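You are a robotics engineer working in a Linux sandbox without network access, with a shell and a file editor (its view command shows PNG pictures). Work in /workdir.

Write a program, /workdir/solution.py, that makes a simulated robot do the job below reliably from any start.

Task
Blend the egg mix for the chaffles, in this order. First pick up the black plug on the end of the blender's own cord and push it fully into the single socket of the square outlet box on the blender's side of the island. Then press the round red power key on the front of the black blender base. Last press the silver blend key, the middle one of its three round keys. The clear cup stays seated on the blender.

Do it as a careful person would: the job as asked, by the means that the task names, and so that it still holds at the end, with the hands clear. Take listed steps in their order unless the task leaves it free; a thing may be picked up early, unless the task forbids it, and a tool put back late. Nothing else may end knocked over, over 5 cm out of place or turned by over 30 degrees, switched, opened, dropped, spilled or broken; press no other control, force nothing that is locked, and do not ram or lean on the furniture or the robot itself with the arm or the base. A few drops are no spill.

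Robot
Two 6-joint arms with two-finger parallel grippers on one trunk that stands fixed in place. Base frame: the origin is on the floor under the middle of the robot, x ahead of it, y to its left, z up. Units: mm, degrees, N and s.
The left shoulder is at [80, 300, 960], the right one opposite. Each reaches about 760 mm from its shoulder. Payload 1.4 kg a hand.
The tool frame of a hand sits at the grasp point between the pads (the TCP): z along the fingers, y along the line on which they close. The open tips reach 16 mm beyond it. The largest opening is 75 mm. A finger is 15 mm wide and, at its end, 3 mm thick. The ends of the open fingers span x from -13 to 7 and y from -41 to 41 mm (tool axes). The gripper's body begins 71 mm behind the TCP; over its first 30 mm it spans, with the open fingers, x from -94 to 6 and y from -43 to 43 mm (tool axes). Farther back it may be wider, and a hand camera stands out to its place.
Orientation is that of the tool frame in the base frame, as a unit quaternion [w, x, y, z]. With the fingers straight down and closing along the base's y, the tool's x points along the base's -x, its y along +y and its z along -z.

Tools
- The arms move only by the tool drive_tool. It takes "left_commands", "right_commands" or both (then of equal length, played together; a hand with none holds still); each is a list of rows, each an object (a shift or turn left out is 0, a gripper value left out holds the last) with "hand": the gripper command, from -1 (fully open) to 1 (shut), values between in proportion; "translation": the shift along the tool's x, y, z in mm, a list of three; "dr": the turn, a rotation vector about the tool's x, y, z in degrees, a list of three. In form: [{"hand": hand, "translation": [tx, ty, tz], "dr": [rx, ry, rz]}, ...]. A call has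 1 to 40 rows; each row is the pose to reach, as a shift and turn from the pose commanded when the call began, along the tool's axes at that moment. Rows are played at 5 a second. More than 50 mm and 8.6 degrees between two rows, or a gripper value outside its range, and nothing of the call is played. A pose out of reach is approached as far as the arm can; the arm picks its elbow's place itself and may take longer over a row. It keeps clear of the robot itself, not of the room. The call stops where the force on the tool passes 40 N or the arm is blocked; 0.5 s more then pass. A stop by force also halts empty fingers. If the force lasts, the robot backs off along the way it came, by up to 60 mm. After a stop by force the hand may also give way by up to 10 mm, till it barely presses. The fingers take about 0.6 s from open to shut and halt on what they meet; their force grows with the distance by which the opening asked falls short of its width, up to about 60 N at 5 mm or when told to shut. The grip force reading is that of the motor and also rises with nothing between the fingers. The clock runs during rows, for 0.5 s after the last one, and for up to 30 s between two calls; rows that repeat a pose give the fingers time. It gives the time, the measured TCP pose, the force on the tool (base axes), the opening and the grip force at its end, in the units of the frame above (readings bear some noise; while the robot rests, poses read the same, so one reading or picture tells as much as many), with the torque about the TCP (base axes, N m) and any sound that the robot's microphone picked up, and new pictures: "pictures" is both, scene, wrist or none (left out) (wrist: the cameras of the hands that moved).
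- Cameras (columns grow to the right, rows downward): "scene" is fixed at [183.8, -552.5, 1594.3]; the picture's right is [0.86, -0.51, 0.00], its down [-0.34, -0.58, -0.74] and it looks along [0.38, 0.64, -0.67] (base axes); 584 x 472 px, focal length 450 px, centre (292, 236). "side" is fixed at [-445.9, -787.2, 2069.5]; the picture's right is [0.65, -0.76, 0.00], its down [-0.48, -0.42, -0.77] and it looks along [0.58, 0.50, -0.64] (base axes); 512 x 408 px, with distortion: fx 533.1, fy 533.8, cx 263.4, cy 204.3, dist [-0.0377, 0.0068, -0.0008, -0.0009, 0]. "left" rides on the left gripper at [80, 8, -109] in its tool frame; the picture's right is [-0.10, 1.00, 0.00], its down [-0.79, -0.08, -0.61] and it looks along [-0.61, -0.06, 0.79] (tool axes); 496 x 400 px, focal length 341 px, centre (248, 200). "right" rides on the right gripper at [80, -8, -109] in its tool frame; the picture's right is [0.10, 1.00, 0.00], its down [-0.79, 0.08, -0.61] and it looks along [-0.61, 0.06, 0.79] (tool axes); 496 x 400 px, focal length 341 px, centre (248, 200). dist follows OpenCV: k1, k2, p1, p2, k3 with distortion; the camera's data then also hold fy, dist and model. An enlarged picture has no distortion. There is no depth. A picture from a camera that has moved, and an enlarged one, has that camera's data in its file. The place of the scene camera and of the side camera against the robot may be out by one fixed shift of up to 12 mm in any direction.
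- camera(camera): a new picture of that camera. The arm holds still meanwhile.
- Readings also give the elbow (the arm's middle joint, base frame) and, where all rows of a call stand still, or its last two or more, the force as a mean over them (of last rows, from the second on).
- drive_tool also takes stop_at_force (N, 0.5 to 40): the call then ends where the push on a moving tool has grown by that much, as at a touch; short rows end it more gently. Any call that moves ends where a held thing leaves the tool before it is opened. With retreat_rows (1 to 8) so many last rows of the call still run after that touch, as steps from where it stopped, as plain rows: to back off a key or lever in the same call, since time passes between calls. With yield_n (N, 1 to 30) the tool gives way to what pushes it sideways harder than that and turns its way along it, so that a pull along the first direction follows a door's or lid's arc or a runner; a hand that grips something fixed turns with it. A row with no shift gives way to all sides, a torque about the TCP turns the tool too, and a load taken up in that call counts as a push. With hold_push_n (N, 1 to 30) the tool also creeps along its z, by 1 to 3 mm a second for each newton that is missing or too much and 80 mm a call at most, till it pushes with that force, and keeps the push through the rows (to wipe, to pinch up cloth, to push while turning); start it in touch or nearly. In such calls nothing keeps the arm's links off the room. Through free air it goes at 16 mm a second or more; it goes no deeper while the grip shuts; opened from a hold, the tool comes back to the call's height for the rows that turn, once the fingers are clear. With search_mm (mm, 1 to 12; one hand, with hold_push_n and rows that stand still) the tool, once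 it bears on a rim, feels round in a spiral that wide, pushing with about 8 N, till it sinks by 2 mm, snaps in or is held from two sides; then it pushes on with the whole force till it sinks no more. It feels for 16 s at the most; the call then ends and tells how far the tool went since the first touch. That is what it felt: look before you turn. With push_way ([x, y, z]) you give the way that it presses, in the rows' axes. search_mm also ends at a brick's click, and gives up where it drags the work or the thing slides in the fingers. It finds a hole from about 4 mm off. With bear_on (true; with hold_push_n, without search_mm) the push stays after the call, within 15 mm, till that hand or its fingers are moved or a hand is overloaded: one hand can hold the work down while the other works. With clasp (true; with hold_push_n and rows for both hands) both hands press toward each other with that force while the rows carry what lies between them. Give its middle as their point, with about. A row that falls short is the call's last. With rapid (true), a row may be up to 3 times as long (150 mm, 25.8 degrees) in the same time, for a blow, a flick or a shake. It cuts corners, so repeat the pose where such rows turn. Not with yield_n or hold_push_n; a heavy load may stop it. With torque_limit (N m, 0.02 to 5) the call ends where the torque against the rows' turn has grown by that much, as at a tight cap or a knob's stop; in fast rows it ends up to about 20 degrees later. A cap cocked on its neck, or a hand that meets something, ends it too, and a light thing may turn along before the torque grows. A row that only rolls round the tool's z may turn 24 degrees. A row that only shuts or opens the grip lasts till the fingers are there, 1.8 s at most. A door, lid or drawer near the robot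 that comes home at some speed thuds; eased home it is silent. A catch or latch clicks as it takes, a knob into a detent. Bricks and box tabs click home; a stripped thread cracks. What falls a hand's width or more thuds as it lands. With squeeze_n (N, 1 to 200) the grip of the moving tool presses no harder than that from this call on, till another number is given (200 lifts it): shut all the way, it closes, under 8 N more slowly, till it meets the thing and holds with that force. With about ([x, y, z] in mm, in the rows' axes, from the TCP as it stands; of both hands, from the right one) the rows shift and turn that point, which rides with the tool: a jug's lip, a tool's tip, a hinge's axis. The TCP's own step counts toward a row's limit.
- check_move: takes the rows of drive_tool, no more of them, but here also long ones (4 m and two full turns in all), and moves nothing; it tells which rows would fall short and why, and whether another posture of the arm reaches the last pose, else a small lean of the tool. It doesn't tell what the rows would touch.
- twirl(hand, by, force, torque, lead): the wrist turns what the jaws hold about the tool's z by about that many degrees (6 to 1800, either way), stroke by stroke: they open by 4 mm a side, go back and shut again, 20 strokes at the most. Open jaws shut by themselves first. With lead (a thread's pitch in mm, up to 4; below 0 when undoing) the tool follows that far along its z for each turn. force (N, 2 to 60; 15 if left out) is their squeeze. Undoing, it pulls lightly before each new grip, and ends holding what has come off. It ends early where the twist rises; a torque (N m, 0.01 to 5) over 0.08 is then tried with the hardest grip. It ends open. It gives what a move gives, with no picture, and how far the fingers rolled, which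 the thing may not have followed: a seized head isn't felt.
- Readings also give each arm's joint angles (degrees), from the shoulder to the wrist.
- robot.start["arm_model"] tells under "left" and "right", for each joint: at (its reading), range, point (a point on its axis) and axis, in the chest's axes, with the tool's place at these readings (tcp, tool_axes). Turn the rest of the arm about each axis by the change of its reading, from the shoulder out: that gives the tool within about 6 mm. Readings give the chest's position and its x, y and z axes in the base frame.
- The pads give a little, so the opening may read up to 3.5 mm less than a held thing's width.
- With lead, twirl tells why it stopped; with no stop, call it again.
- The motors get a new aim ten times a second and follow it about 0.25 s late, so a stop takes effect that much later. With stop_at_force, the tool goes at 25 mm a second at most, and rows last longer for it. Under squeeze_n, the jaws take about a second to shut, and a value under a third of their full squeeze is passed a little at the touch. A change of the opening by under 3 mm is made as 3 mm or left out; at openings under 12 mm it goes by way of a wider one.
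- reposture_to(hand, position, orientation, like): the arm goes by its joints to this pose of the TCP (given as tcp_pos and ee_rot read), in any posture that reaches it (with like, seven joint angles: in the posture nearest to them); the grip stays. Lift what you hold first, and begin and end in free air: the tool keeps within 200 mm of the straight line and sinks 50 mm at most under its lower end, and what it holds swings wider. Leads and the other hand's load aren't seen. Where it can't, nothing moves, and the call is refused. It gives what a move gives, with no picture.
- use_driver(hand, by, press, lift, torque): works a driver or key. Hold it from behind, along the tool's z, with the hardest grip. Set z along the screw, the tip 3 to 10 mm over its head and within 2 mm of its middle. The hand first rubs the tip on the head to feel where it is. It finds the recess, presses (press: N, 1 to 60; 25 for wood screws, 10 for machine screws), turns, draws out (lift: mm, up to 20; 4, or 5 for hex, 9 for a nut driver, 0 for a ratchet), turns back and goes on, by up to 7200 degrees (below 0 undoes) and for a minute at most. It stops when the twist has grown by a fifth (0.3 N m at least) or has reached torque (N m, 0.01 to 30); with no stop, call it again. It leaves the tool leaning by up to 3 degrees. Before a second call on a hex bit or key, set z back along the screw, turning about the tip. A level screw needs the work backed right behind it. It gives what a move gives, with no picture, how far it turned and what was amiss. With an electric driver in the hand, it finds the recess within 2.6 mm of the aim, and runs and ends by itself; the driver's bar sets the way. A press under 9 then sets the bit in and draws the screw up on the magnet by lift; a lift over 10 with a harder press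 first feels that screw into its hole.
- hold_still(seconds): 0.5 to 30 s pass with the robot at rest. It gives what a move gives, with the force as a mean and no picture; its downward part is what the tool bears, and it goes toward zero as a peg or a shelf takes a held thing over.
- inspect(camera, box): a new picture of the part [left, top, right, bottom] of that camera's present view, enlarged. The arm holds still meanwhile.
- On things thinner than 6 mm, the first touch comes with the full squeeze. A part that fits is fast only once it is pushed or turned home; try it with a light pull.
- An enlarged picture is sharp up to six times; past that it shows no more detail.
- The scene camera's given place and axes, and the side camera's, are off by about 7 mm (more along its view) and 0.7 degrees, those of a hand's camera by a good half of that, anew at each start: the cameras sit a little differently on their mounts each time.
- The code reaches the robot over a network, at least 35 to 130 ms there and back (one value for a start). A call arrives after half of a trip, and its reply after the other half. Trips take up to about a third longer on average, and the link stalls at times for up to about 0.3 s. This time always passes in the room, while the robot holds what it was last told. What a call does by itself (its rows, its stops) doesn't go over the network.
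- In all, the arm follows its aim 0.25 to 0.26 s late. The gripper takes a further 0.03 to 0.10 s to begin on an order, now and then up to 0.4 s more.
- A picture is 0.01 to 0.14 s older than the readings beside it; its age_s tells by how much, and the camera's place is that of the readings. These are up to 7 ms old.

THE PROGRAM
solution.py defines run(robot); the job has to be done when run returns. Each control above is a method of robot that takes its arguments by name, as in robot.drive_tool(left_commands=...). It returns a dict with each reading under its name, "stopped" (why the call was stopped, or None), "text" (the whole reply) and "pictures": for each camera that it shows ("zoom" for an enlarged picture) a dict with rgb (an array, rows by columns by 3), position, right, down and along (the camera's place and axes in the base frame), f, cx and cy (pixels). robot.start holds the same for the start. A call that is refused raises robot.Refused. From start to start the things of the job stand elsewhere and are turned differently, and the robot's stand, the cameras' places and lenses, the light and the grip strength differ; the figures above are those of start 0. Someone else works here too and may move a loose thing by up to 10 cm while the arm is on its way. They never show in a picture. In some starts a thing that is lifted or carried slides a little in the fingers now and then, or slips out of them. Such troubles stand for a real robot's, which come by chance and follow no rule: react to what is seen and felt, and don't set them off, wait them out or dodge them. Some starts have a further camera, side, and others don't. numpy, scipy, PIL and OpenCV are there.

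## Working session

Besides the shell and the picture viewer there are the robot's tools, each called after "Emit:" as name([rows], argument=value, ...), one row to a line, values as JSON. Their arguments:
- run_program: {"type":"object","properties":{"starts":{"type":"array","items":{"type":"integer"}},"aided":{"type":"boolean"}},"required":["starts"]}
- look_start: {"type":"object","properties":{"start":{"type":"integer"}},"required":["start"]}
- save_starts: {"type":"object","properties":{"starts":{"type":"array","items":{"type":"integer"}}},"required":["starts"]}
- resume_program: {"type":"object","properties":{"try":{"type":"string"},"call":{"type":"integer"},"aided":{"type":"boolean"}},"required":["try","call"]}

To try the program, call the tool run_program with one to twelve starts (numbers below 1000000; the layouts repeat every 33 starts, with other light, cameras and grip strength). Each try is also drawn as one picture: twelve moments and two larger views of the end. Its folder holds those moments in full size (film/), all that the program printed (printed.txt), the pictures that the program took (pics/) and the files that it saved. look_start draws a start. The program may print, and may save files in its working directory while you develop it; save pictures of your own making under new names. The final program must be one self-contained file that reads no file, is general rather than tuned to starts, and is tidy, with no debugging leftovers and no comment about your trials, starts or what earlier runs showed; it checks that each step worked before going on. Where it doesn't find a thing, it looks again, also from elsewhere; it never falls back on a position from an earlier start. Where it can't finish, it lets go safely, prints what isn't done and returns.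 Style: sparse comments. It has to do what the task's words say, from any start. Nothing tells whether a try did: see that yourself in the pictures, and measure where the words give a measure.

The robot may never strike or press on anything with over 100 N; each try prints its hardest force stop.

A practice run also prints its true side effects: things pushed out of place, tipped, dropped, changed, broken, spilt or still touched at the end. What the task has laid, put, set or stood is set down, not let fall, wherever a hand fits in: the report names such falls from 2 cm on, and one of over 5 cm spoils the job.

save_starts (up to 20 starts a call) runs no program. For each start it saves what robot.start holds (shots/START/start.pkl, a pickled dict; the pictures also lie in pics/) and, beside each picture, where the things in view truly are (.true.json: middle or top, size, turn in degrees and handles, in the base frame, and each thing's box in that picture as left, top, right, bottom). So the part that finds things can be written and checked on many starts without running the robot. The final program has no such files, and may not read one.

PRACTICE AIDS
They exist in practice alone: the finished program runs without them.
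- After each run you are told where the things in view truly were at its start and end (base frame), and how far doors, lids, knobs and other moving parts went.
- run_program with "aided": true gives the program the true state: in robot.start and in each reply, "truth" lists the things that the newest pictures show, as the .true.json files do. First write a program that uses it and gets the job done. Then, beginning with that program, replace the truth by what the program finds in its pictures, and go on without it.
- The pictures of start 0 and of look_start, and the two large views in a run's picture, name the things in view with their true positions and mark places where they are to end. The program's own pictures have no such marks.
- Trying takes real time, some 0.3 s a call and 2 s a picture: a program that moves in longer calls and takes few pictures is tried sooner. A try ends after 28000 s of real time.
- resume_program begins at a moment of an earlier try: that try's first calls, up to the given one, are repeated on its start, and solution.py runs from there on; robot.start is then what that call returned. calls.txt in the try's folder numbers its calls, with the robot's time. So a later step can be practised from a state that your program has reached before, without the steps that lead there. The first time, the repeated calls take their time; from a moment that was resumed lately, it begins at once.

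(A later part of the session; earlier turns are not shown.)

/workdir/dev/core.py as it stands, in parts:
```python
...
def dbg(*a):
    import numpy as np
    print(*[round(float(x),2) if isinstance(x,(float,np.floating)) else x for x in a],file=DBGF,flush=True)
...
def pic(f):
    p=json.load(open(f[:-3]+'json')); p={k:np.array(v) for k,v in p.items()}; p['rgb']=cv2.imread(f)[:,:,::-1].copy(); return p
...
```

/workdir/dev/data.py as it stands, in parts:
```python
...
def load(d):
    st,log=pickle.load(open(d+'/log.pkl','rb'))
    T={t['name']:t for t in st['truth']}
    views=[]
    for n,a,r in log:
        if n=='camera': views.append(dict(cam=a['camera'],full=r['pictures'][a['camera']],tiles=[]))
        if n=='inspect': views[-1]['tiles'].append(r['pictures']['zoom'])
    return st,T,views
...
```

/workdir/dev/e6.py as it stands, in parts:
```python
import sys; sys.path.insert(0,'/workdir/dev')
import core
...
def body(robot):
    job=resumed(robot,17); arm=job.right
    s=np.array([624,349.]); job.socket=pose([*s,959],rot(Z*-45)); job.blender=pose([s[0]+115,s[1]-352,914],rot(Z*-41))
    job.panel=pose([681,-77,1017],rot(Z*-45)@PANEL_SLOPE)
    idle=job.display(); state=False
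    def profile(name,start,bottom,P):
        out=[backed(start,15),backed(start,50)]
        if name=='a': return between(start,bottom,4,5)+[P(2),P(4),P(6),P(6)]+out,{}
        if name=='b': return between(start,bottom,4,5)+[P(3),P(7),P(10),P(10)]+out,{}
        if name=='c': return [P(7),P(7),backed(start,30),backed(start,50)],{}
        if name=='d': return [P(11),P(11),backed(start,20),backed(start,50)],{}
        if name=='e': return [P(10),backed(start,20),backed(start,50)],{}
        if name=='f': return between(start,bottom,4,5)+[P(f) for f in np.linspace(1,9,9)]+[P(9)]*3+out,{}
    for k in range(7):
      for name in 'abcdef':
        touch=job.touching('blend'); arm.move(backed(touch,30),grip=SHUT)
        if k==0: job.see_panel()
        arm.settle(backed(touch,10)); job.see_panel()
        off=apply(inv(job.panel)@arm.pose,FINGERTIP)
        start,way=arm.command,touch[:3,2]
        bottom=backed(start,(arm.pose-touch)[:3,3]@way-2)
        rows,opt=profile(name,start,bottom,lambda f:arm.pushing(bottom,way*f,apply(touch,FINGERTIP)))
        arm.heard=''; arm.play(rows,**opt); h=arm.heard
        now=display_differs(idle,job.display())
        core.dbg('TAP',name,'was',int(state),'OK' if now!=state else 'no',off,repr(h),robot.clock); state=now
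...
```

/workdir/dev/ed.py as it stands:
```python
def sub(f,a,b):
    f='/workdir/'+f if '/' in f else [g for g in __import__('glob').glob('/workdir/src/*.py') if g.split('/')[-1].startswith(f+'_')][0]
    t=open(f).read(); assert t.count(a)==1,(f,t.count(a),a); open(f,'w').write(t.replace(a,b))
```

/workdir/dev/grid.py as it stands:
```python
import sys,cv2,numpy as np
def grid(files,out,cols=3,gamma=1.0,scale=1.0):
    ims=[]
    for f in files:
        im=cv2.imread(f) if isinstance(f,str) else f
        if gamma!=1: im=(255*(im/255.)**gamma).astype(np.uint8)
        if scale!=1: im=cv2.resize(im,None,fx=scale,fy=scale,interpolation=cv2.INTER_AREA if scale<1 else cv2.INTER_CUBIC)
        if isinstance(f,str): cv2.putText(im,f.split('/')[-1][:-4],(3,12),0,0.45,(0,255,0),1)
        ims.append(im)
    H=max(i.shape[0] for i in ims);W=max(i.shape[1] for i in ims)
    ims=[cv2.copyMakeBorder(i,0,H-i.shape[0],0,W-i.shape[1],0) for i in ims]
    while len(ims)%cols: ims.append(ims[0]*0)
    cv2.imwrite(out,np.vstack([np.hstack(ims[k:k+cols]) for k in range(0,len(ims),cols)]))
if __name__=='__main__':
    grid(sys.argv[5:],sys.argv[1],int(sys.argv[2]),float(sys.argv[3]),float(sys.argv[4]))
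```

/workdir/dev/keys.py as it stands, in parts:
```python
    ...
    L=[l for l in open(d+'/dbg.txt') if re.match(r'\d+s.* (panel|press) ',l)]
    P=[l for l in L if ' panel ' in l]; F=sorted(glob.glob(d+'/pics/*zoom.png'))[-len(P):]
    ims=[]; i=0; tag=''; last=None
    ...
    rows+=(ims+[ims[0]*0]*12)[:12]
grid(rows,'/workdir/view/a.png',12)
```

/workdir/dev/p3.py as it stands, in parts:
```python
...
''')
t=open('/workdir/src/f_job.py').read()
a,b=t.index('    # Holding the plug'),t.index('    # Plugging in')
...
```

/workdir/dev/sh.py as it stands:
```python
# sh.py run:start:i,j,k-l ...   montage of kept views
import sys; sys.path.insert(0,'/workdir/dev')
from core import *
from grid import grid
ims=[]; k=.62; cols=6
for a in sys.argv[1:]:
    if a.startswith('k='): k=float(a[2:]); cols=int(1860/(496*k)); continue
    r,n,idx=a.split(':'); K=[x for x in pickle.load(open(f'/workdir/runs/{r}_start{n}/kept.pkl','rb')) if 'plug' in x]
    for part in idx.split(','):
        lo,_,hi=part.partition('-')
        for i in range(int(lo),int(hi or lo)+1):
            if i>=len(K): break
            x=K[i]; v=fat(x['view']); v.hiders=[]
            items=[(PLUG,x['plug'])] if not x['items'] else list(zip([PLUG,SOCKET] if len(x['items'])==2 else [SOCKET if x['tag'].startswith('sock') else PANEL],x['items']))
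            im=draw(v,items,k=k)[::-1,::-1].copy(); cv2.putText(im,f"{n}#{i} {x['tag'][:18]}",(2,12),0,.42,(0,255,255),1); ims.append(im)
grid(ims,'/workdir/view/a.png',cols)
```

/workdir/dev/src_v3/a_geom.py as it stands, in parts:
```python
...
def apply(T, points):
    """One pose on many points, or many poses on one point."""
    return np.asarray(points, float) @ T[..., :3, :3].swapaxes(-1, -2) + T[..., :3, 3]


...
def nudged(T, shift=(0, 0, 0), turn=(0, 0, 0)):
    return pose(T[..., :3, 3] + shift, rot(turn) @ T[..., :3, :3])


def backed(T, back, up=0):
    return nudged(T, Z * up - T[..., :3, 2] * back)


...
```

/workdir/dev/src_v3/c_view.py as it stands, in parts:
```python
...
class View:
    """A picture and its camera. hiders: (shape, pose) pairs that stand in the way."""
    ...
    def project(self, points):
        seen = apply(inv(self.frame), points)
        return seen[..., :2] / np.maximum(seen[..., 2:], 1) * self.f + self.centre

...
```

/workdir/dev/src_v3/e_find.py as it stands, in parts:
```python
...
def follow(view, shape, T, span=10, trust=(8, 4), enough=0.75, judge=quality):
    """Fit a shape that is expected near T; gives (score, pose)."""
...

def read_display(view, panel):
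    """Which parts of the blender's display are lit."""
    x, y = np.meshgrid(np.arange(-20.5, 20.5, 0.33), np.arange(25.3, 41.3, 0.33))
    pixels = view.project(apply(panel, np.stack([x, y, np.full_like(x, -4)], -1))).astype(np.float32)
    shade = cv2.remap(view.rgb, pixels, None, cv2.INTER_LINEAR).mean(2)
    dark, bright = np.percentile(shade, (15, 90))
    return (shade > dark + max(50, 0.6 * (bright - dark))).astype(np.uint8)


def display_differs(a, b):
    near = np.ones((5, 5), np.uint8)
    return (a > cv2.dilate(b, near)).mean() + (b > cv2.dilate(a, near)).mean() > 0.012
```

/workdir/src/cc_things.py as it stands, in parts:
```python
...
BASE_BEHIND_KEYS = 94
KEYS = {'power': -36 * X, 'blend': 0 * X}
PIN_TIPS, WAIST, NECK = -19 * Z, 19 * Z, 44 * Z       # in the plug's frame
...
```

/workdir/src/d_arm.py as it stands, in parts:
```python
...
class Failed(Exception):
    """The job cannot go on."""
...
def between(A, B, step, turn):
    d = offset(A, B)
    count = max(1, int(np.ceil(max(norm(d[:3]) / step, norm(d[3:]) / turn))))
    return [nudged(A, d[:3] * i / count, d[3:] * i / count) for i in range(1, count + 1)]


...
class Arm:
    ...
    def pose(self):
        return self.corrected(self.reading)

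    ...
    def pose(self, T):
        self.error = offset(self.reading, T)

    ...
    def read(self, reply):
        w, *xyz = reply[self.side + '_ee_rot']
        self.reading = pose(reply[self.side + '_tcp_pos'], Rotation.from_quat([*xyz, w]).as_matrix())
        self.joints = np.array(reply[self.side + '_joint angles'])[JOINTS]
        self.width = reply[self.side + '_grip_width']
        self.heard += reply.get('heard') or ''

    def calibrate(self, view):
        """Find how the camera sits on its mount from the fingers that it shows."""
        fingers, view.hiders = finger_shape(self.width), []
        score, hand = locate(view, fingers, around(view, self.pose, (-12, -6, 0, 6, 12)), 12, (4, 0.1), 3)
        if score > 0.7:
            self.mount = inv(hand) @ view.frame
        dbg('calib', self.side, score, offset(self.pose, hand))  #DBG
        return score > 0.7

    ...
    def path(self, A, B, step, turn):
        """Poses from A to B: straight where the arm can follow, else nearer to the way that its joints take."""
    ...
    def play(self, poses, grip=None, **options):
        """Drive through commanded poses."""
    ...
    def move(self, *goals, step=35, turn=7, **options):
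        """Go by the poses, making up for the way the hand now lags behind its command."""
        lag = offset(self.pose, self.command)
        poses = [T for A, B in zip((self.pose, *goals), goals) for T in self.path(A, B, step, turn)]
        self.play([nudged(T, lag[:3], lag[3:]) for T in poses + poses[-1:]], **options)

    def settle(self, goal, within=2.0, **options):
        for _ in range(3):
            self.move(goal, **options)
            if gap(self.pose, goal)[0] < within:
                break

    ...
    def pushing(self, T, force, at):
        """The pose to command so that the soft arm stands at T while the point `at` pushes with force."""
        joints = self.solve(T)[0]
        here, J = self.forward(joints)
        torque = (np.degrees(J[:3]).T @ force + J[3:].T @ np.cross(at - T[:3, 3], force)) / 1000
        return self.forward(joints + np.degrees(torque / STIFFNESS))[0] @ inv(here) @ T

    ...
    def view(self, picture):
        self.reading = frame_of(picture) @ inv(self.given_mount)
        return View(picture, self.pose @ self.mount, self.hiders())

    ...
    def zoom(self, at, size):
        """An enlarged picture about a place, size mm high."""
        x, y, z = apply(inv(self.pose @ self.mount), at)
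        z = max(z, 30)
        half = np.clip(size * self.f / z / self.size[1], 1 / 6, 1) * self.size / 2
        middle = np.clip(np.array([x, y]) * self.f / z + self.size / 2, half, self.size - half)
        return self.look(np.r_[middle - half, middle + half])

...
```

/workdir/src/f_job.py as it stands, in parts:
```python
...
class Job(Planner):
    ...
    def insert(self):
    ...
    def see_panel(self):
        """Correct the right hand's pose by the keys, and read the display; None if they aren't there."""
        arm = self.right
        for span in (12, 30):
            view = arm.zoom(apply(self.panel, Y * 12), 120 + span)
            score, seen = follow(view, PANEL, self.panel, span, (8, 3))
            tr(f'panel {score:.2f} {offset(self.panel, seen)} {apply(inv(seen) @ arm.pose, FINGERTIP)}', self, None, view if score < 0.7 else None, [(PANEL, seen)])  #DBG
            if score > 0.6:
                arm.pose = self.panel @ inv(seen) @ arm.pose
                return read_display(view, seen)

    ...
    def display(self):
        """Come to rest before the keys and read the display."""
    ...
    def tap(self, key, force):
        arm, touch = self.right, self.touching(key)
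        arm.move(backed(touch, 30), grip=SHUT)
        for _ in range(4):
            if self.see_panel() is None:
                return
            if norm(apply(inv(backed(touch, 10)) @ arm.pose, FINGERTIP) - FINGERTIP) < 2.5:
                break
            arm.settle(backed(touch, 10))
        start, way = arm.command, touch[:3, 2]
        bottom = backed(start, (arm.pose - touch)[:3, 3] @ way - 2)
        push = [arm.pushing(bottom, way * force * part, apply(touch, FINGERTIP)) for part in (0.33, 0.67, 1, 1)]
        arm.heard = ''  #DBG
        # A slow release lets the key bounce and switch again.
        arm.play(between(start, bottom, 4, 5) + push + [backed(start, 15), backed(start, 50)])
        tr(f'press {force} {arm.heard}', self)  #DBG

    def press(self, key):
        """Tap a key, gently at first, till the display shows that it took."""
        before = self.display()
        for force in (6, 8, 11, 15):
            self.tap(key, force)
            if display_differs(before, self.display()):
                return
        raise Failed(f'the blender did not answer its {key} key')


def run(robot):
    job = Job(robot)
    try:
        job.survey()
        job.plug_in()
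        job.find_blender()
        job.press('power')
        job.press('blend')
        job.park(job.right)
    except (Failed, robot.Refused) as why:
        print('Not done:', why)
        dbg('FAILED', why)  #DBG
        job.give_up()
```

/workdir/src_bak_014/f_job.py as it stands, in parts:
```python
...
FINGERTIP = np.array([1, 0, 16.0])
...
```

Emit:
resume_program(try="027_start17", call=111, aided=true)

```text
start 17: the program ran to its end; ended at 487 s after 326 calls; force stops 9, the hardest at 40 N; side effects: none; picture: runs/028_start17/film.png
truly, at the start (base frame, mm): blender plug middle [640.0, 163.0, 928.0], turned 53.0 degrees; socket middle [624.0, 349.0, 948.0], turned 135.0 degrees; power key middle [655.0, -51.0, 1016.0], slid to -0.0 (shut 0.0, open 2.0); blend key middle [682.0, -75.0, 1016.0], slid to -0.0 (shut 0.0, open 2.0); blender cord middle [688.0, 162.0, 931.0]; measuring jug middle [747.0, 422.0, 986.0], turned 135.0 degrees; pulse key middle [710.0, -98.0, 1016.0], slid to -0.0 (shut 0.0, open 2.0)
truly, at the end (base frame, mm): blender plug middle [624.0, 349.0, 974.0], turned 135.0 degrees; socket middle [624.0, 349.0, 948.0], turned 135.0 degrees; power key middle [660.0, -46.0, 1016.0], slid to -0.0 (shut 0.0, open 2.0); blend key middle [687.0, -70.0, 1016.0], slid to -0.0 (shut 0.0, open 2.0); pulse key middle [714.0, -93.0, 1016.0], slid to -0.0 (shut 0.0, open 2.0); blender base middle [744.0, 2.0, 1020.0], turned 139.0 degrees; blender lid middle [760.0, 14.0, 1107.0], turned 139.0 degrees; blender cup middle [760.0, 14.0, 1195.0], turned 139.0 degrees; blender cord middle [623.0, 254.0, 958.0]; square white bowl middle [965.0, -67.0, 945.0], turned 143.0 degrees; measuring jug middle [747.0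, 422.0, 986.0], turned 135.0 degrees; green pinch bowl middle [1008.0, -265.0, 935.0], turned 135.0 degrees
truly, parts that move: power key slides from 0 (shut) to 2 (open) mm: -0 at the start, -0 to -0 on the way, -0 at the end; blend key slides from 0 (shut) to 2 (open) mm: -0 at the start, -0 to 1.6 on the way, -0 at the end; pulse key slides from 0 (shut) to 2 (open) mm: -0 at the start, -0 to -0 on the way, -0 at the end
```

```bash
cd /workdir; grep -E "TAP|STOP" runs/028_start17/dbg.txt | cut -c1-130 | awk '/STOP/{s=" STOP"; next} {print $0 s; s=""}' | sort -s -k2,2
```

```text
TAP a was 0 no [2.7 0.4 9.1] 'click' 158.2
TAP a was 0 OK [ 4.2  0.5 10.6] 'click' 205.1
TAP a was 1 no [ 4.2  0.8 11.7] 'click' 251.8
TAP a was 0 OK [ 3.  -1.4 11.5] 'click' 299.2
TAP a was 1 OK [ 9.1 -1.6 11.4] 'click' 347.8
TAP a was 0 OK [ 3.9 -0.5 11.5] 'click' 396.8
TAP a was 1 no [ 5.1  0.2 13.7] 'click' 445.6
TAP b was 0 OK [3.8 0.7 9. ] 'click, click, click, click' 165.8
TAP b was 1 OK [ 3.8 -0.  11.3] 'click, click' 212.8
TAP b was 1 no [ 7.5 -2.1 11.1] 'click' 260.0
TAP b was 1 OK [ 2.7  0.1 10.5] 'click' 307.7
TAP b was 0 OK [ 3.  -2.9 11.6] 'click' 357.3
TAP b was 1 OK [ 3.7  0.7 12. ] 'click' 405.2
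TAP b was 1 no [ 7.1 -4.8 11. ] 'click, click' 454.7
TAP c was 1 no [ 4.2  1.2 10.6] 'click, click, click, click' 172.4
TAP c was 0 no [ 8.  -1.8 11.6] 'click, click' 219.3 STOP
TAP c was 1 no [ 7.2 -2.5 11.9] 'click, click, click, click' 266.8
TAP c was 0 OK [ 3.9  0.8 11.3] 'click, click, click' 315.0
TAP c was 1 OK [ 3.6 -0.6 12.3] 'click, click, click' 364.6
TAP c was 0 OK [ 2.4  0.5 11.2] 'click, click' 412.2 STOP
TAP c was 1 no [ 8.4 -4.1 12.2] 'click, click' 462.1 STOP
TAP d was 1 OK [ 3.7  1.8 10. ] 'click, click, click, click' 178.5 STOP
TAP d was 0 OK [ 6.4 -4.   8.7] 'click, click, click, click' 226.6
TAP d was 1 no [ 8.4 -2.6 10.9] 'click' 273.5
TAP d was 1 no [ 4.2 -1.5 11.2] 'click, click' 322.4
TAP d was 0 OK [ 4.3 -1.  11.8] 'click, click, click' 371.4
TAP d was 1 no [ 6.7 -3.5 11.9] 'click, click, click' 420.4 STOP
TAP d was 1 no [ 4.2 -1.5  9.9] 'click, click' 469.4 STOP
TAP e was 0 OK [4.4 2.8 9.8] 'click, click' 186.3 STOP
TAP e was 1 OK [ 3.6  0.8 12. ] 'click, click, click, click' 233.3
TAP e was 1 no [ 6.5 -5.1 10. ] 'click, click' 281.0
TAP e was 1 OK [ 4.3  0.9 11.2] 'click, click, click, click' 329.6
TAP e was 1 no [ 7.5 -0.6 11.4] 'click, click' 378.9 STOP
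TAP e was 1 OK [ 8.3 -2.8 11.9] 'click, click' 427.9 STOP
TAP e was 1 no [ 5.  -4.7  9.9] 'click, click, click, click' 476.6
TAP f was 1 OK [2.4 1.  8.1] 'click, click' 197.1
TAP f was 0 OK [ 7.6 -3.5 10.3] 'click, click' 243.2
TAP f was 1 OK [ 3.2 -3.5  9.8] 'click' 290.9
TAP f was 0 OK [ 5.7 -0.3 12.3] 'click' 340.0
TAP f was 1 OK [ 3.6  0.3 12.2] 'click' 387.8
TAP f was 0 OK [ 2.9  0.3 11.9] 'click' 437.8
TAP f was 1 OK [ 4.5  2.4 13.1] 'click' 487.3
```

```bash
cd /workdir; python - <<'EOF'
t=open('dev/e6.py').read()
t=t.replace("    for k in range(7):\n      for name in 'abcdef':","""        if name=='g': return between(start,bottom,2,5)+[P(f) for f in np.linspace(.5,8,14)]+[P(8)]*3+out,{}
        if name=='h': return between(start,bottom,4,5)+[P(f) for f in np.linspace(1,9,9)]+[P(9)]*3+[P(f) for f in (7,5,3,1)]+between(bottom,start,4,5)+out,{}
        if name=='i': return between(start,bottom,4,5)+[P(2),P(4),P(6)]+[P(6)]*6+out,{}
        if name=='j': return between(start,bottom,4,5)+[P(f) for f in np.linspace(1,9,9)]+out,{}
    for k in range(9):
      for name in 'fghij':""").replace("arm.settle(backed(touch,10)); job","arm.move(nudged(backed(touch,10),-3*job.panel[:3,0])); job")
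open('dev/e6.py','w').write(t)
EOF
```

```text
(no output)
```

Emit:
resume_program(try="027_start17", call=111, aided=true)

```text
start 17: the program ran to its end; ended at 551 s after 276 calls; force stops 0; side effects: none; picture: runs/029_start17/film.png
truly, at the start (base frame, mm): blender plug middle [640.0, 163.0, 928.0], turned 53.0 degrees; socket middle [624.0, 349.0, 948.0], turned 135.0 degrees; power key middle [655.0, -51.0, 1016.0], slid to -0.0 (shut 0.0, open 2.0); blend key middle [682.0, -75.0, 1016.0], slid to -0.0 (shut 0.0, open 2.0); blender cord middle [688.0, 162.0, 931.0]; measuring jug middle [747.0, 422.0, 986.0], turned 135.0 degrees; pulse key middle [710.0, -98.0, 1016.0], slid to -0.0 (shut 0.0, open 2.0)
truly, at the end (base frame, mm): blender plug middle [624.0, 349.0, 974.0], turned 135.0 degrees; socket middle [624.0, 349.0, 948.0], turned 135.0 degrees; power key middle [655.0, -51.0, 1016.0], slid to -0.0 (shut 0.0, open 2.0); blend key middle [682.0, -75.0, 1016.0], slid to -0.0 (shut 0.0, open 2.0); pulse key middle [710.0, -98.0, 1016.0], slid to -0.0 (shut 0.0, open 2.0); blender base middle [740.0, -3.0, 1020.0], turned 139.0 degrees; blender lid middle [756.0, 10.0, 1107.0], turned 139.0 degrees; blender cup middle [756.0, 10.0, 1195.0], turned 139.0 degrees; blender cord middle [621.0, 253.0, 957.0]; square white bowl middle [965.0, -67.0, 945.0], turned 143.0 degrees; measuring jug middle [747.0, 422.0, 986.0], turned 135.0 degrees
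truly, parts that move: power key slides from 0 (shut) to 2 (open) mm: -0 at the start, -0 to -0 on the way, -0 at the end; blend key slides from 0 (shut) to 2 (open) mm: -0 at the start, -0 to -0 on the way, -0 at the end; pulse key slides from 0 (shut) to 2 (open) mm: -0 at the start, -0 to -0 on the way, -0 at the end
```

```bash
cd /workdir; grep -E "TAP|STOP" runs/029_start17/dbg.txt | cut -c1-130 | awk '/STOP/{s=" STOP"; next} {print $0 s; s=""}' | sort -s -k2,2
```

```text
TAP f was 0 OK [ 4.3 -2.1 11.8] 'click, click' 158.7
TAP f was 0 no [ 2.6 -0.5 13.5] 'click, click' 202.8
TAP f was 1 OK [ 5.  -0.2 13.3] 'click, click, click' 246.6
TAP f was 1 no [ 6.8 -2.7 14.6] 'click, click' 290.3
TAP f was 0 OK [ 7.4 -0.8 12.9] 'click, click' 335.6
TAP f was 1 no [ 6.5 -1.2 13.9] 'click, click' 379.0
TAP f was 0 no [ 7.  -0.8 14.5] 'click, click, click' 422.4
TAP f was 0 OK [ 5.3 -0.7 14.6] 'click, click' 468.9
TAP f was 0 OK [ 5.1 -1.7 13.5] 'click, click' 515.3
TAP g was 1 OK [ 5.1 -1.5 13.3] 'click, click' 168.8
TAP g was 0 no [ 6.6 -3.2 12.2] 'click, click' 212.8
TAP g was 0 no [ 5.  -0.5 13.4] 'click, click, click' 256.5
TAP g was 1 no [ 3.8 -1.1 12.9] 'click, click' 300.8
TAP g was 1 OK [ 5.8 -1.7 12.7] 'click, click' 346.1
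TAP g was 1 no [ 5.7 -0.3 12.6] 'click, click' 389.0
TAP g was 0 OK [10.6 -0.9 14.2] 'click' 433.4
TAP g was 1 no [ 9.8 -3.1 14.4] 'click' 479.9
TAP g was 1 no [ 7.3 -3.  13. ] 'click, click' 525.4
TAP h was 0 OK [ 4.9 -1.5 14.6] 'click, click, click' 179.2
TAP h was 0 OK [ 4.3  2.  14. ] 'click' 223.2
TAP h was 0 OK [ 7.3  1.2 13. ] 'click' 266.4
TAP h was 1 no [10.2 -3.  14.7] 'click' 311.2
TAP h was 0 OK [ 5.2 -0.  13.4] 'click' 355.6
TAP h was 1 OK [ 5.8 -0.8 12. ] 'click' 398.6
TAP h was 1 no [11.8 -4.6 12.6] 'click' 443.5
TAP h was 1 no [10.1 -2.7 14.5] 'click' 490.4
TAP h was 1 OK [ 4.5 -4.1 11.8] 'click' 534.9
TAP i was 1 no [ 1.5  0.3 12.1] 'click' 186.7
TAP i was 1 no [ 5.7 -0.4 14.4] 'click' 230.6
TAP i was 1 no [ 4.7 -1.1 13.9] 'click' 273.7
TAP i was 1 OK [ 9.2 -5.  12.6] 'click' 318.9
TAP i was 1 OK [ 6.7  1.2 14.9] 'click' 363.1
TAP i was 0 OK [ 7.4 -2.1 13.3] 'click' 406.5
TAP i was 1 no [ 5.7  1.7 14.6] 'click' 452.3
TAP i was 1 OK [ 7.4 -2.8 12.5] 'click' 498.4
TAP i was 0 OK [ 6.9  1.  13.9] 'click' 542.3
TAP j was 1 OK [ 5.2 -0.5 14.9] 'click, click' 194.6
TAP j was 1 no [ 7.1 -0.7 15.2] 'click, click' 238.5
TAP j was 1 no [ 7.1 -0.4 14.7] 'click, click, click' 282.0
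TAP j was 0 no [ 5.3 -2.4 14.3] 'click' 327.5
TAP j was 0 OK [ 7.5 -1.8 15.1] 'click, click, click' 370.9
TAP j was 1 OK [ 4.2 -2.9 12.1] 'click, click, click' 414.1
TAP j was 1 OK [ 5.8 -2.1 13.5] 'click, click' 459.9
TAP j was 0 no [ 8.1 -2.5 13.9] 'click, click' 507.1
TAP j was 1 no [ 5.8 -1.7 14.9] 'click, click' 550.4
```

```bash
cd /workdir; cat > dev/keys2.py <<'EOF'
import sys; sys.path.insert(0,'/workdir/dev')
from core import *
from grid import grid
import glob,re
ims=[]
for r in sys.argv[1:]:
    d=f'/workdir/runs/{r}_start17'
    L=[l for l in open(d+'/dbg.txt') if re.match(r'\d+s.* panel ',l) or l.startswith('TAP')]
    P=[l for l in L if ' panel ' in l]; F=sorted(glob.glob(d+'/pics/*zoom.png'))[-len(P):]; i=0
    for l in L:
        if not l.startswith('TAP'): f=F[i]; i+=1; continue
        im=cv2.imread(f)[::-1,::-1][90:210,170:340].copy(); im=cv2.resize(im,None,fx=.8,fy=.8,interpolation=cv2.INTER_AREA)
        w=l.split(); cv2.putText(im,f"{w[1]} {w[4]} c{l.count('click')} {float(w[-1]):.0f}",(2,14),0,.5,(0,255,255),1); ims.append(im)
grid(ims,'/workdir/view/a.png',12)
EOF
cd dev; python keys2.py 028 029
```

```text
(no output)
```

View /workdir/view/a.png

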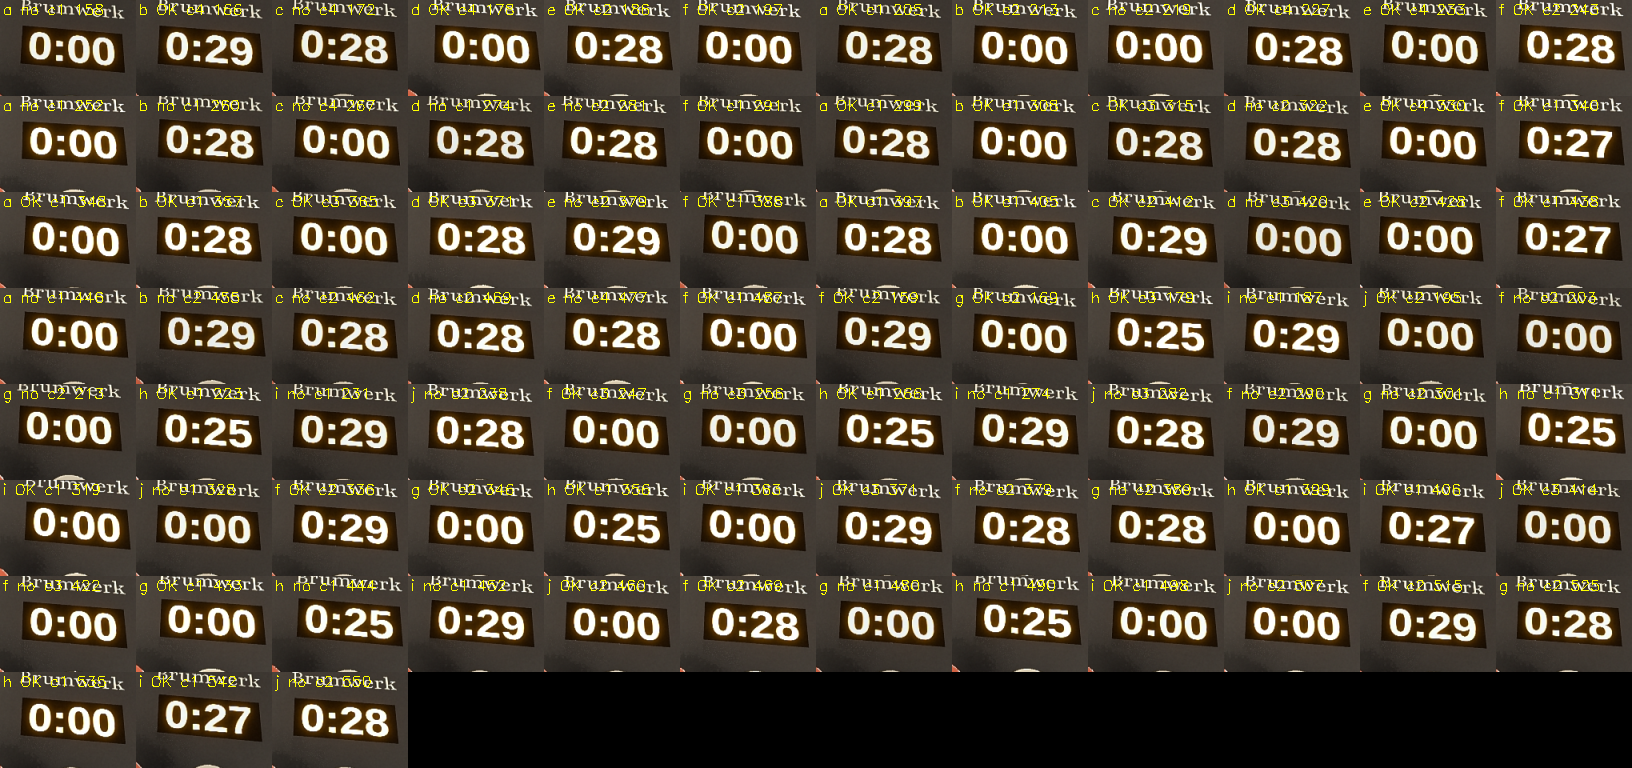

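```bash
cd /workdir; cat > /tmp/p4.py <<'EOF'
import sys,re; sys.path.insert(0,'/workdir/dev')
from ed import sub
t=open('/workdir/src/e_find.py').read()
t=t[:t.index("def read_display(")]+'''def read_display(view, panel):
    """DARK, READY where the display shows 0:00, or RUNNING where its tens of seconds differ from its leading 0."""
    x, y = np.meshgrid(np.arange(-21, 21, 0.25), np.arange(25, 41.5, 0.25))
    pixels = view.project(apply(panel, np.stack([x, y, np.full_like(x, -4)], -1))).astype(np.float32)
    shade = cv2.remap(view.rgb, pixels, None, cv2.INTER_LINEAR).mean(2, dtype=np.float32)
    strokes = cv2.morphologyEx(cv2.GaussianBlur(shade, (0, 0), 1), cv2.MORPH_TOPHAT, np.ones((17, 17)))
    zero, tens = strokes[6:-6, 8:50], strokes[:, 66:122]
    dbg('display', np.percentile(strokes, 85), cv2.matchTemplate(tens, zero, cv2.TM_CCOEFF_NORMED).max())  #DBG
    read_display.last = strokes  #DBG
    if np.percentile(strokes, 85) < 30:
        return DARK
    return READY if cv2.matchTemplate(tens, zero, cv2.TM_CCOEFF_NORMED).max() > 0.75 else RUNNING
'''
open('/workdir/src/e_find.py','w').write(t)
sub('cc',"KEYS = {","DARK, READY, RUNNING = range(3)       # what the display shows\nKEYS = {")
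EOF
python /tmp/p4.py; cat > dev/keys3.py <<'EOF'
import sys; sys.path.insert(0,'/workdir/dev')
from core import *
import core,io
from grid import grid
import glob,re,os
ims=[]; cache=pickle.load(open('/tmp/disp.pkl','rb')) if os.path.exists('/tmp/disp.pkl') else {}
for d in sorted(sum((glob.glob(f'/workdir/runs/{r}_*') for r in sys.argv[1:]),[])):
    n=int(d.split('start')[1]); T={t['name']:t for t in json.load(open(f'/workdir/shots/{n%33 if n>39 else n}/pics/000_scene.true.json'))['things']}
    P=[l for l in open(d+'/dbg.txt') if re.match(r'\d+s.* panel ',l)]
    if not P: continue
    F=sorted(glob.glob(d+'/pics/*zoom.png'))[-len(P):]
    for l,f in zip(P,F):
        if float(l.split('[')[-1].strip(' ]\n').split()[2])<58: continue
        v=View(pic(f))
        if f not in cache:
            s=np.array(T['socket']['centre'][:2])+[57,-425]
            cache[f]=follow(v,PANEL,pose([*s,1017],rot(Z*-45)@PANEL_SLOPE),25,(8,3))
        sc,S=cache[f]
        if sc<.6: continue
        core.DBGF=io.StringIO(); r=read_display(v,S); a,b=map(float,core.DBGF.getvalue().split()[1:])
        im=cv2.cvtColor(read_display.last[::-1].clip(0,255).astype(np.uint8),cv2.COLOR_GRAY2BGR); im=cv2.resize(im,None,fx=.6,fy=.6); im=np.pad(im,((14,0),(0,2),(0,0)))
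        cv2.putText(im,f'{r} {a:.0f} {b:.2f}',(2,11),0,.4,(0,255,255),1); ims.append((r,a,b,im))
pickle.dump(cache,open('/tmp/disp.pkl','wb'))
for k in range(3):
    x=np.array([(a,b) for r,a,b,_ in ims if r==k]); print(k,len(x),'%.0f %.0f %.2f %.2f'%(x[:,0].min(),x[:,0].max(),x[:,1].min(),x[:,1].max()))
ims.sort(key=lambda i:(i[0],i[2]))
grid([i[3] for i in ims],'/workdir/view/a.png',18)
EOF
cd dev; python keys3.py 025 026 027 028 029
```

```text
0 31 1 8 0.07 0.46
1 102 168 207 0.91 1.00
2 69 173 206 0.30 0.35
```

View /workdir/view/a.png

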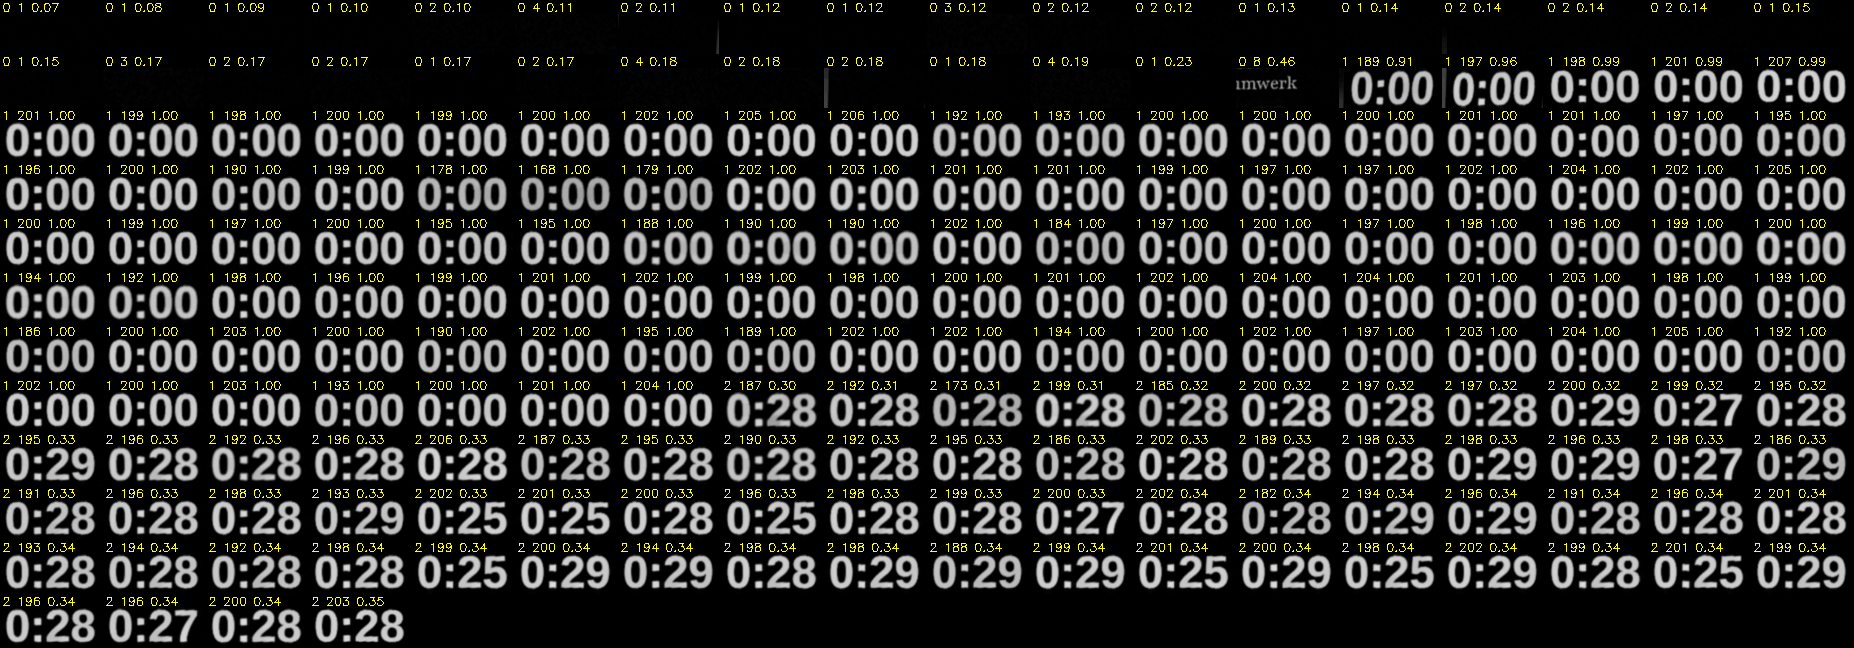

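```bash
cd /workdir; cat > /tmp/p5.py <<'EOF'
import sys,re; sys.path.insert(0,'/workdir/dev')
from ed import sub
sub('e',"    read_display.last = strokes  #DBG\n","")
sub('e',"max() > 0.75 else","max() > 0.65 else")
sub('f',"""        push = [arm.pushing(bottom, way * force * part, apply(touch, FINGERTIP)) for part in (0.33, 0.67, 1, 1)]
        arm.heard = ''  #DBG
        # A slow release lets the key bounce and switch again.
        arm.play(between(start, bottom, 4, 5) + push + [backed(start, 15), backed(start, 50)])
""","""        forces = np.r_[1:force, [force] * 4, force - 2:0:-2]
        push = [arm.pushing(bottom, way * f, apply(touch, FINGERTIP)) for f in forces]
        arm.heard = ''  #DBG
        # A sudden push or release makes the soft arm bounce on the key, which then switches twice.
        arm.play(between(start, bottom, 4, 5) + push + between(bottom, start, 4, 5) + [backed(start, 15), backed(start, 50)])
""")
t=open('/workdir/src/f_job.py').read(); i=t.index("    def press(self"); j=t.index("def run(robot)")
t=t[:i]+'''    def press(self, key, wanted):
        """Tap a key, gently at first, till the display shows that it took."""
        self.display()
        for force in (9, 9, 10, 11, 13, 15):
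            self.tap(key, force)
            if self.display() == wanted:
                return
        raise Failed(f'the blender did not answer its {key} key')


'''+t[j:]
t=t.replace("job.press('power')","job.press('power', READY)").replace("job.press('blend')","job.press('blend', RUNNING)")
t=t.replace("            if score > 0.6:\n                arm.pose = self.panel","            if score > 0.7:\n                arm.pose = self.panel")
open('/workdir/src/f_job.py','w').write(t)
EOF
python /tmp/p5.py; cat runs/02[567]*/dbg.txt | grep -E "^[0-9]+s.* panel " | sed -E 's/.* panel ([0-9.]+).*/\1/' | sort | uniq -c | head -5; awk '/take/{n++} n==2' runs/027_start13/dbg.txt | grep -vE "see|miss|panel" | sed 's/  */ /g' | cut -c1-190 | sed -n 3,50p
```

```text
      1 0.77
      3 0.83
      7 0.84
      2 0.85
      6 0.86
141s shut 19.2 | true [ 570. 42. 1063.] 141.0 107
 held [ 4.2 1.3 18.9] 62.28 [-0.1 1. 0. ] twist -24.34
160s #34 sock left 0.56 [-3.2 1.4 -0.3 0.8 -0.3 -0.8] 
160s #35 sock right 0.86 [-11.3 -0.1 2.7 -0.6 0.1 0.4] 
160s #36 both 0.79 rel [ 1. 1.8 39.2] yaw -0.2 lean [3.5 1. ] | true [ 0.7 2.1 39.5] 139.0 2
160s #37 both 0.81 rel [ 1. 1.8 39.2] yaw -0.2 lean [3.5 1. ] | true [ 0.7 2.1 39.5] 139.0 2
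164s #38 both 0.71 rel [ 4.1 0.6 27. ] yaw 1.5 lean [-2.5 -0.5] | true [ 4.2 -4.2 28.5] 139.0 1
164s #39 both 0.77 rel [ 4.1 0.6 27. ] yaw 1.5 lean [-2.5 -0.5] | true [ 4.2 -4.2 28.5] 139.0 1
167s #40 sock left 0.44 [-2. -0.4 5.8 7.8 0.2 0.6] 
167s #41 both 0.54 rel [-1.2 5.4 29.6] yaw -0.4 lean [1.6 5. ] | true [ 0.7 -3.5 32.5] 138.0 2
167s #42 both 0.68 rel [-1.2 5.4 29.6] yaw -0.4 lean [1.6 5. ] | true [ 0.7 -3.5 32.5] 138.0 2
171s #43 sock left 0.40 [ 1.7 -8.5 -0.4 -1. 1.6 3. ] 
SHORT left [ -6.1 1.2 -27.5 -0.2 4.1 0.7] [-10.7 37.3 70.7 16.2 44.8 -34.4] [-41. 64. 6.] [39. 39. 39. 39. 39. 39. 40. 40. 41. 41. 41. 40. 40. 40.] {}
175s entered rel [ 2.3 2.8 15.3] yaw -0.7 lean [-1.1 -0.7] | true [ 3.5 -7.8 19.5] 136.0 7
177s #44 sock left 0.39 [ 6.7 -7.6 -0.5 -2.8 2.9 2.5] 
178s #45 sock left 0.47 [ 10.3 -38.3 -1.2 -3. 0.6 -1.2] 
178s #46 sock right 0.69 [ 0.3 -0. 0. -0. 0.1 0.1] 
178s #47 both 0.69 rel [-34.1 16.4 26.9] yaw 0.2 lean [-10.4 -1.5] | true [ 1.4 -9.9 35.5] 136.0 5
178s #48 both 0.34 rel [-34.1 16.4 26.9] yaw 0.2 lean [-10.4 -1.5] | true [ 1.4 -9.9 35.5] 136.0 5
182s #49 sock left 0.26 [-0.1 -0.9 0.3 0.1 -0.1 -5.2] 
185s #50 sock left 0.35 [ 10.4 -16.2 -7.9 2.6 6.2 -0.6] 
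189s entered rel [2.9 1.7 6.4] yaw -0.8 lean [-0.6 0.4] | true [ 40.3 -26.2 16.5] 136.0 11
STOP left stopped in row 14 (left hand): the arm was blocked; the commanded pose is now the measured one
194s #51 sock left 0.51 [-1.2 -2.6 -8. -0.1 2.5 2.6] 
194s #52 both out 0.50 nan rel [-0. 0.3 10.7] yaw 0.2 lean [ 1. -1.2] | true [ 64.3 -37.5 -2.5] -170.0 67
194s #53 sock right 0.86 [ 0.1 -0.8 -0.6 -0. -0. -0.2] 
194s #54 both out 0.50 nan rel [ 0.2 -0. 10.5] yaw 0.2 lean [0.3 0.2] | true [ 64.3 -37.5 -2.5] -170.0 67
pushed 29 nan
SHORT left [ 6.6 -2. 24.8 -0.1 -5.4 -1.3] [ -4.1 49. 44.6 41.1 55.2 -35.9] [-39. 59. 10.] [31. 31.] {'stops so far': 1}
SHORT left [ 6.6 -2.1 24.9 -0.1 -5.3 -1.2] [ -4.1 49. 44.6 41.1 55.2 -36. ] [-39. 59. 10.] [31. 31. 31.] {'stops so far': 1}
MISSED the plug slipped out of the fingers
SHORT left [ 7. -1.5 24. -0. -5.4 -1.1] [ -4.1 49. 44.5 41.3 55. -36. ] [-39. 59. 10.] [31. 31. 31.] {'stops so far': 1}
214s guess 0.68 0.02 0.54 x13 at [547.1 349. 960.6] yaw 60 tilt 51 | true [678. 239. 967.] -169.0 76
214s guess 0.68 0.69 0.54 x13 at [533. 336.2 957.7] yaw 61 tilt 52 | true [678. 239. 967.] -169.0 76
214s guess 0.65 0.65 0.78 x10 at [ 544.1 384.3 1001.8] yaw -168 tilt 60 | true [678. 239. 967.] -169.0 76
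214s guess 0.65 0.35 0.78 x10 at [547. 385.8 990. ] yaw -167 tilt 69 | true [678. 239. 967.] -169.0 76
214s #55 guess 0.63 0.61 1.10 x-10 at [679. 237.9 964.3] yaw -170 tilt 76 | true [678. 239. 967.] -169.0 76
214s #56 guess 0.63 0.67 1.10 x-10 at [692.9 242.6 968.7] yaw -168 tilt 76 | true [678. 239. 967.] -169.0 76
 grasp az 38 tilt 66 roll 90 at 18 skew 8 slant 64 girth 20 spare 20 room 11 free 15 sight 1.0 worth 27 twist -46
 grasp az 42 tilt 66 roll 90 at 18 skew 7 slant 59 girth 20 spare 20 room 3 free 16 sight 1.0 worth 24 twist -47
 grasp az 42 tilt 66 roll 90 at 18 skew 7 slant 59 girth 20 spare 20 room 1 free 15 sight 1.0 worth 23 twist -47
SHORT left [ 9.6 1.1 21.9 0.1 -4.4 -1.1] [ 20.9 64.8 36.2 32.4 144.5 -51.8] [40. 70. 86.] [23. 23.] {'stops so far': 1}
SHORT left [11. 1.1 23.1 -0.2 -5. -0.9] [ 20.8 65. 36.1 32.9 144.5 -51.9] [40. 70. 86.] [23. 23.] {'stops so far': 1}
SHORT left [10.9 0.8 23.8 -0.3 -5.3 -0.9] [ 20.8 64.9 35.1 33.2 144.5 -51.9] [39. 70. 85.] [22. 22.] {'stops so far': 1}
249s shut 19.2 | true [678. 240. 969.] -173.0 77
SHORT left [ 2.1 -0.1 29.4 0.3 -5.4 -0.4] [ 21. 62.9 32.8 25.8 148.3 -61.3] [40. 78. 86.] [22. 22. 22. 22. 22. 22.] {'stops so far': 1}
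SHORT left [ 0.7 -1.5 33.7 0.1 -6.5 -0.6] [ 21.3 61. 35. 26.5 149.2 -61.3] [40. 79. 86.] [24. 24.] {'stops so far': 1}
 held [-1.2 0.4 18.8] 56.24 [-0. 1. 0.] twist -54.87
```

```bash
cd /workdir/dev; python sh.py k=.62 027:13:34-51
```

```text
(no output)
```

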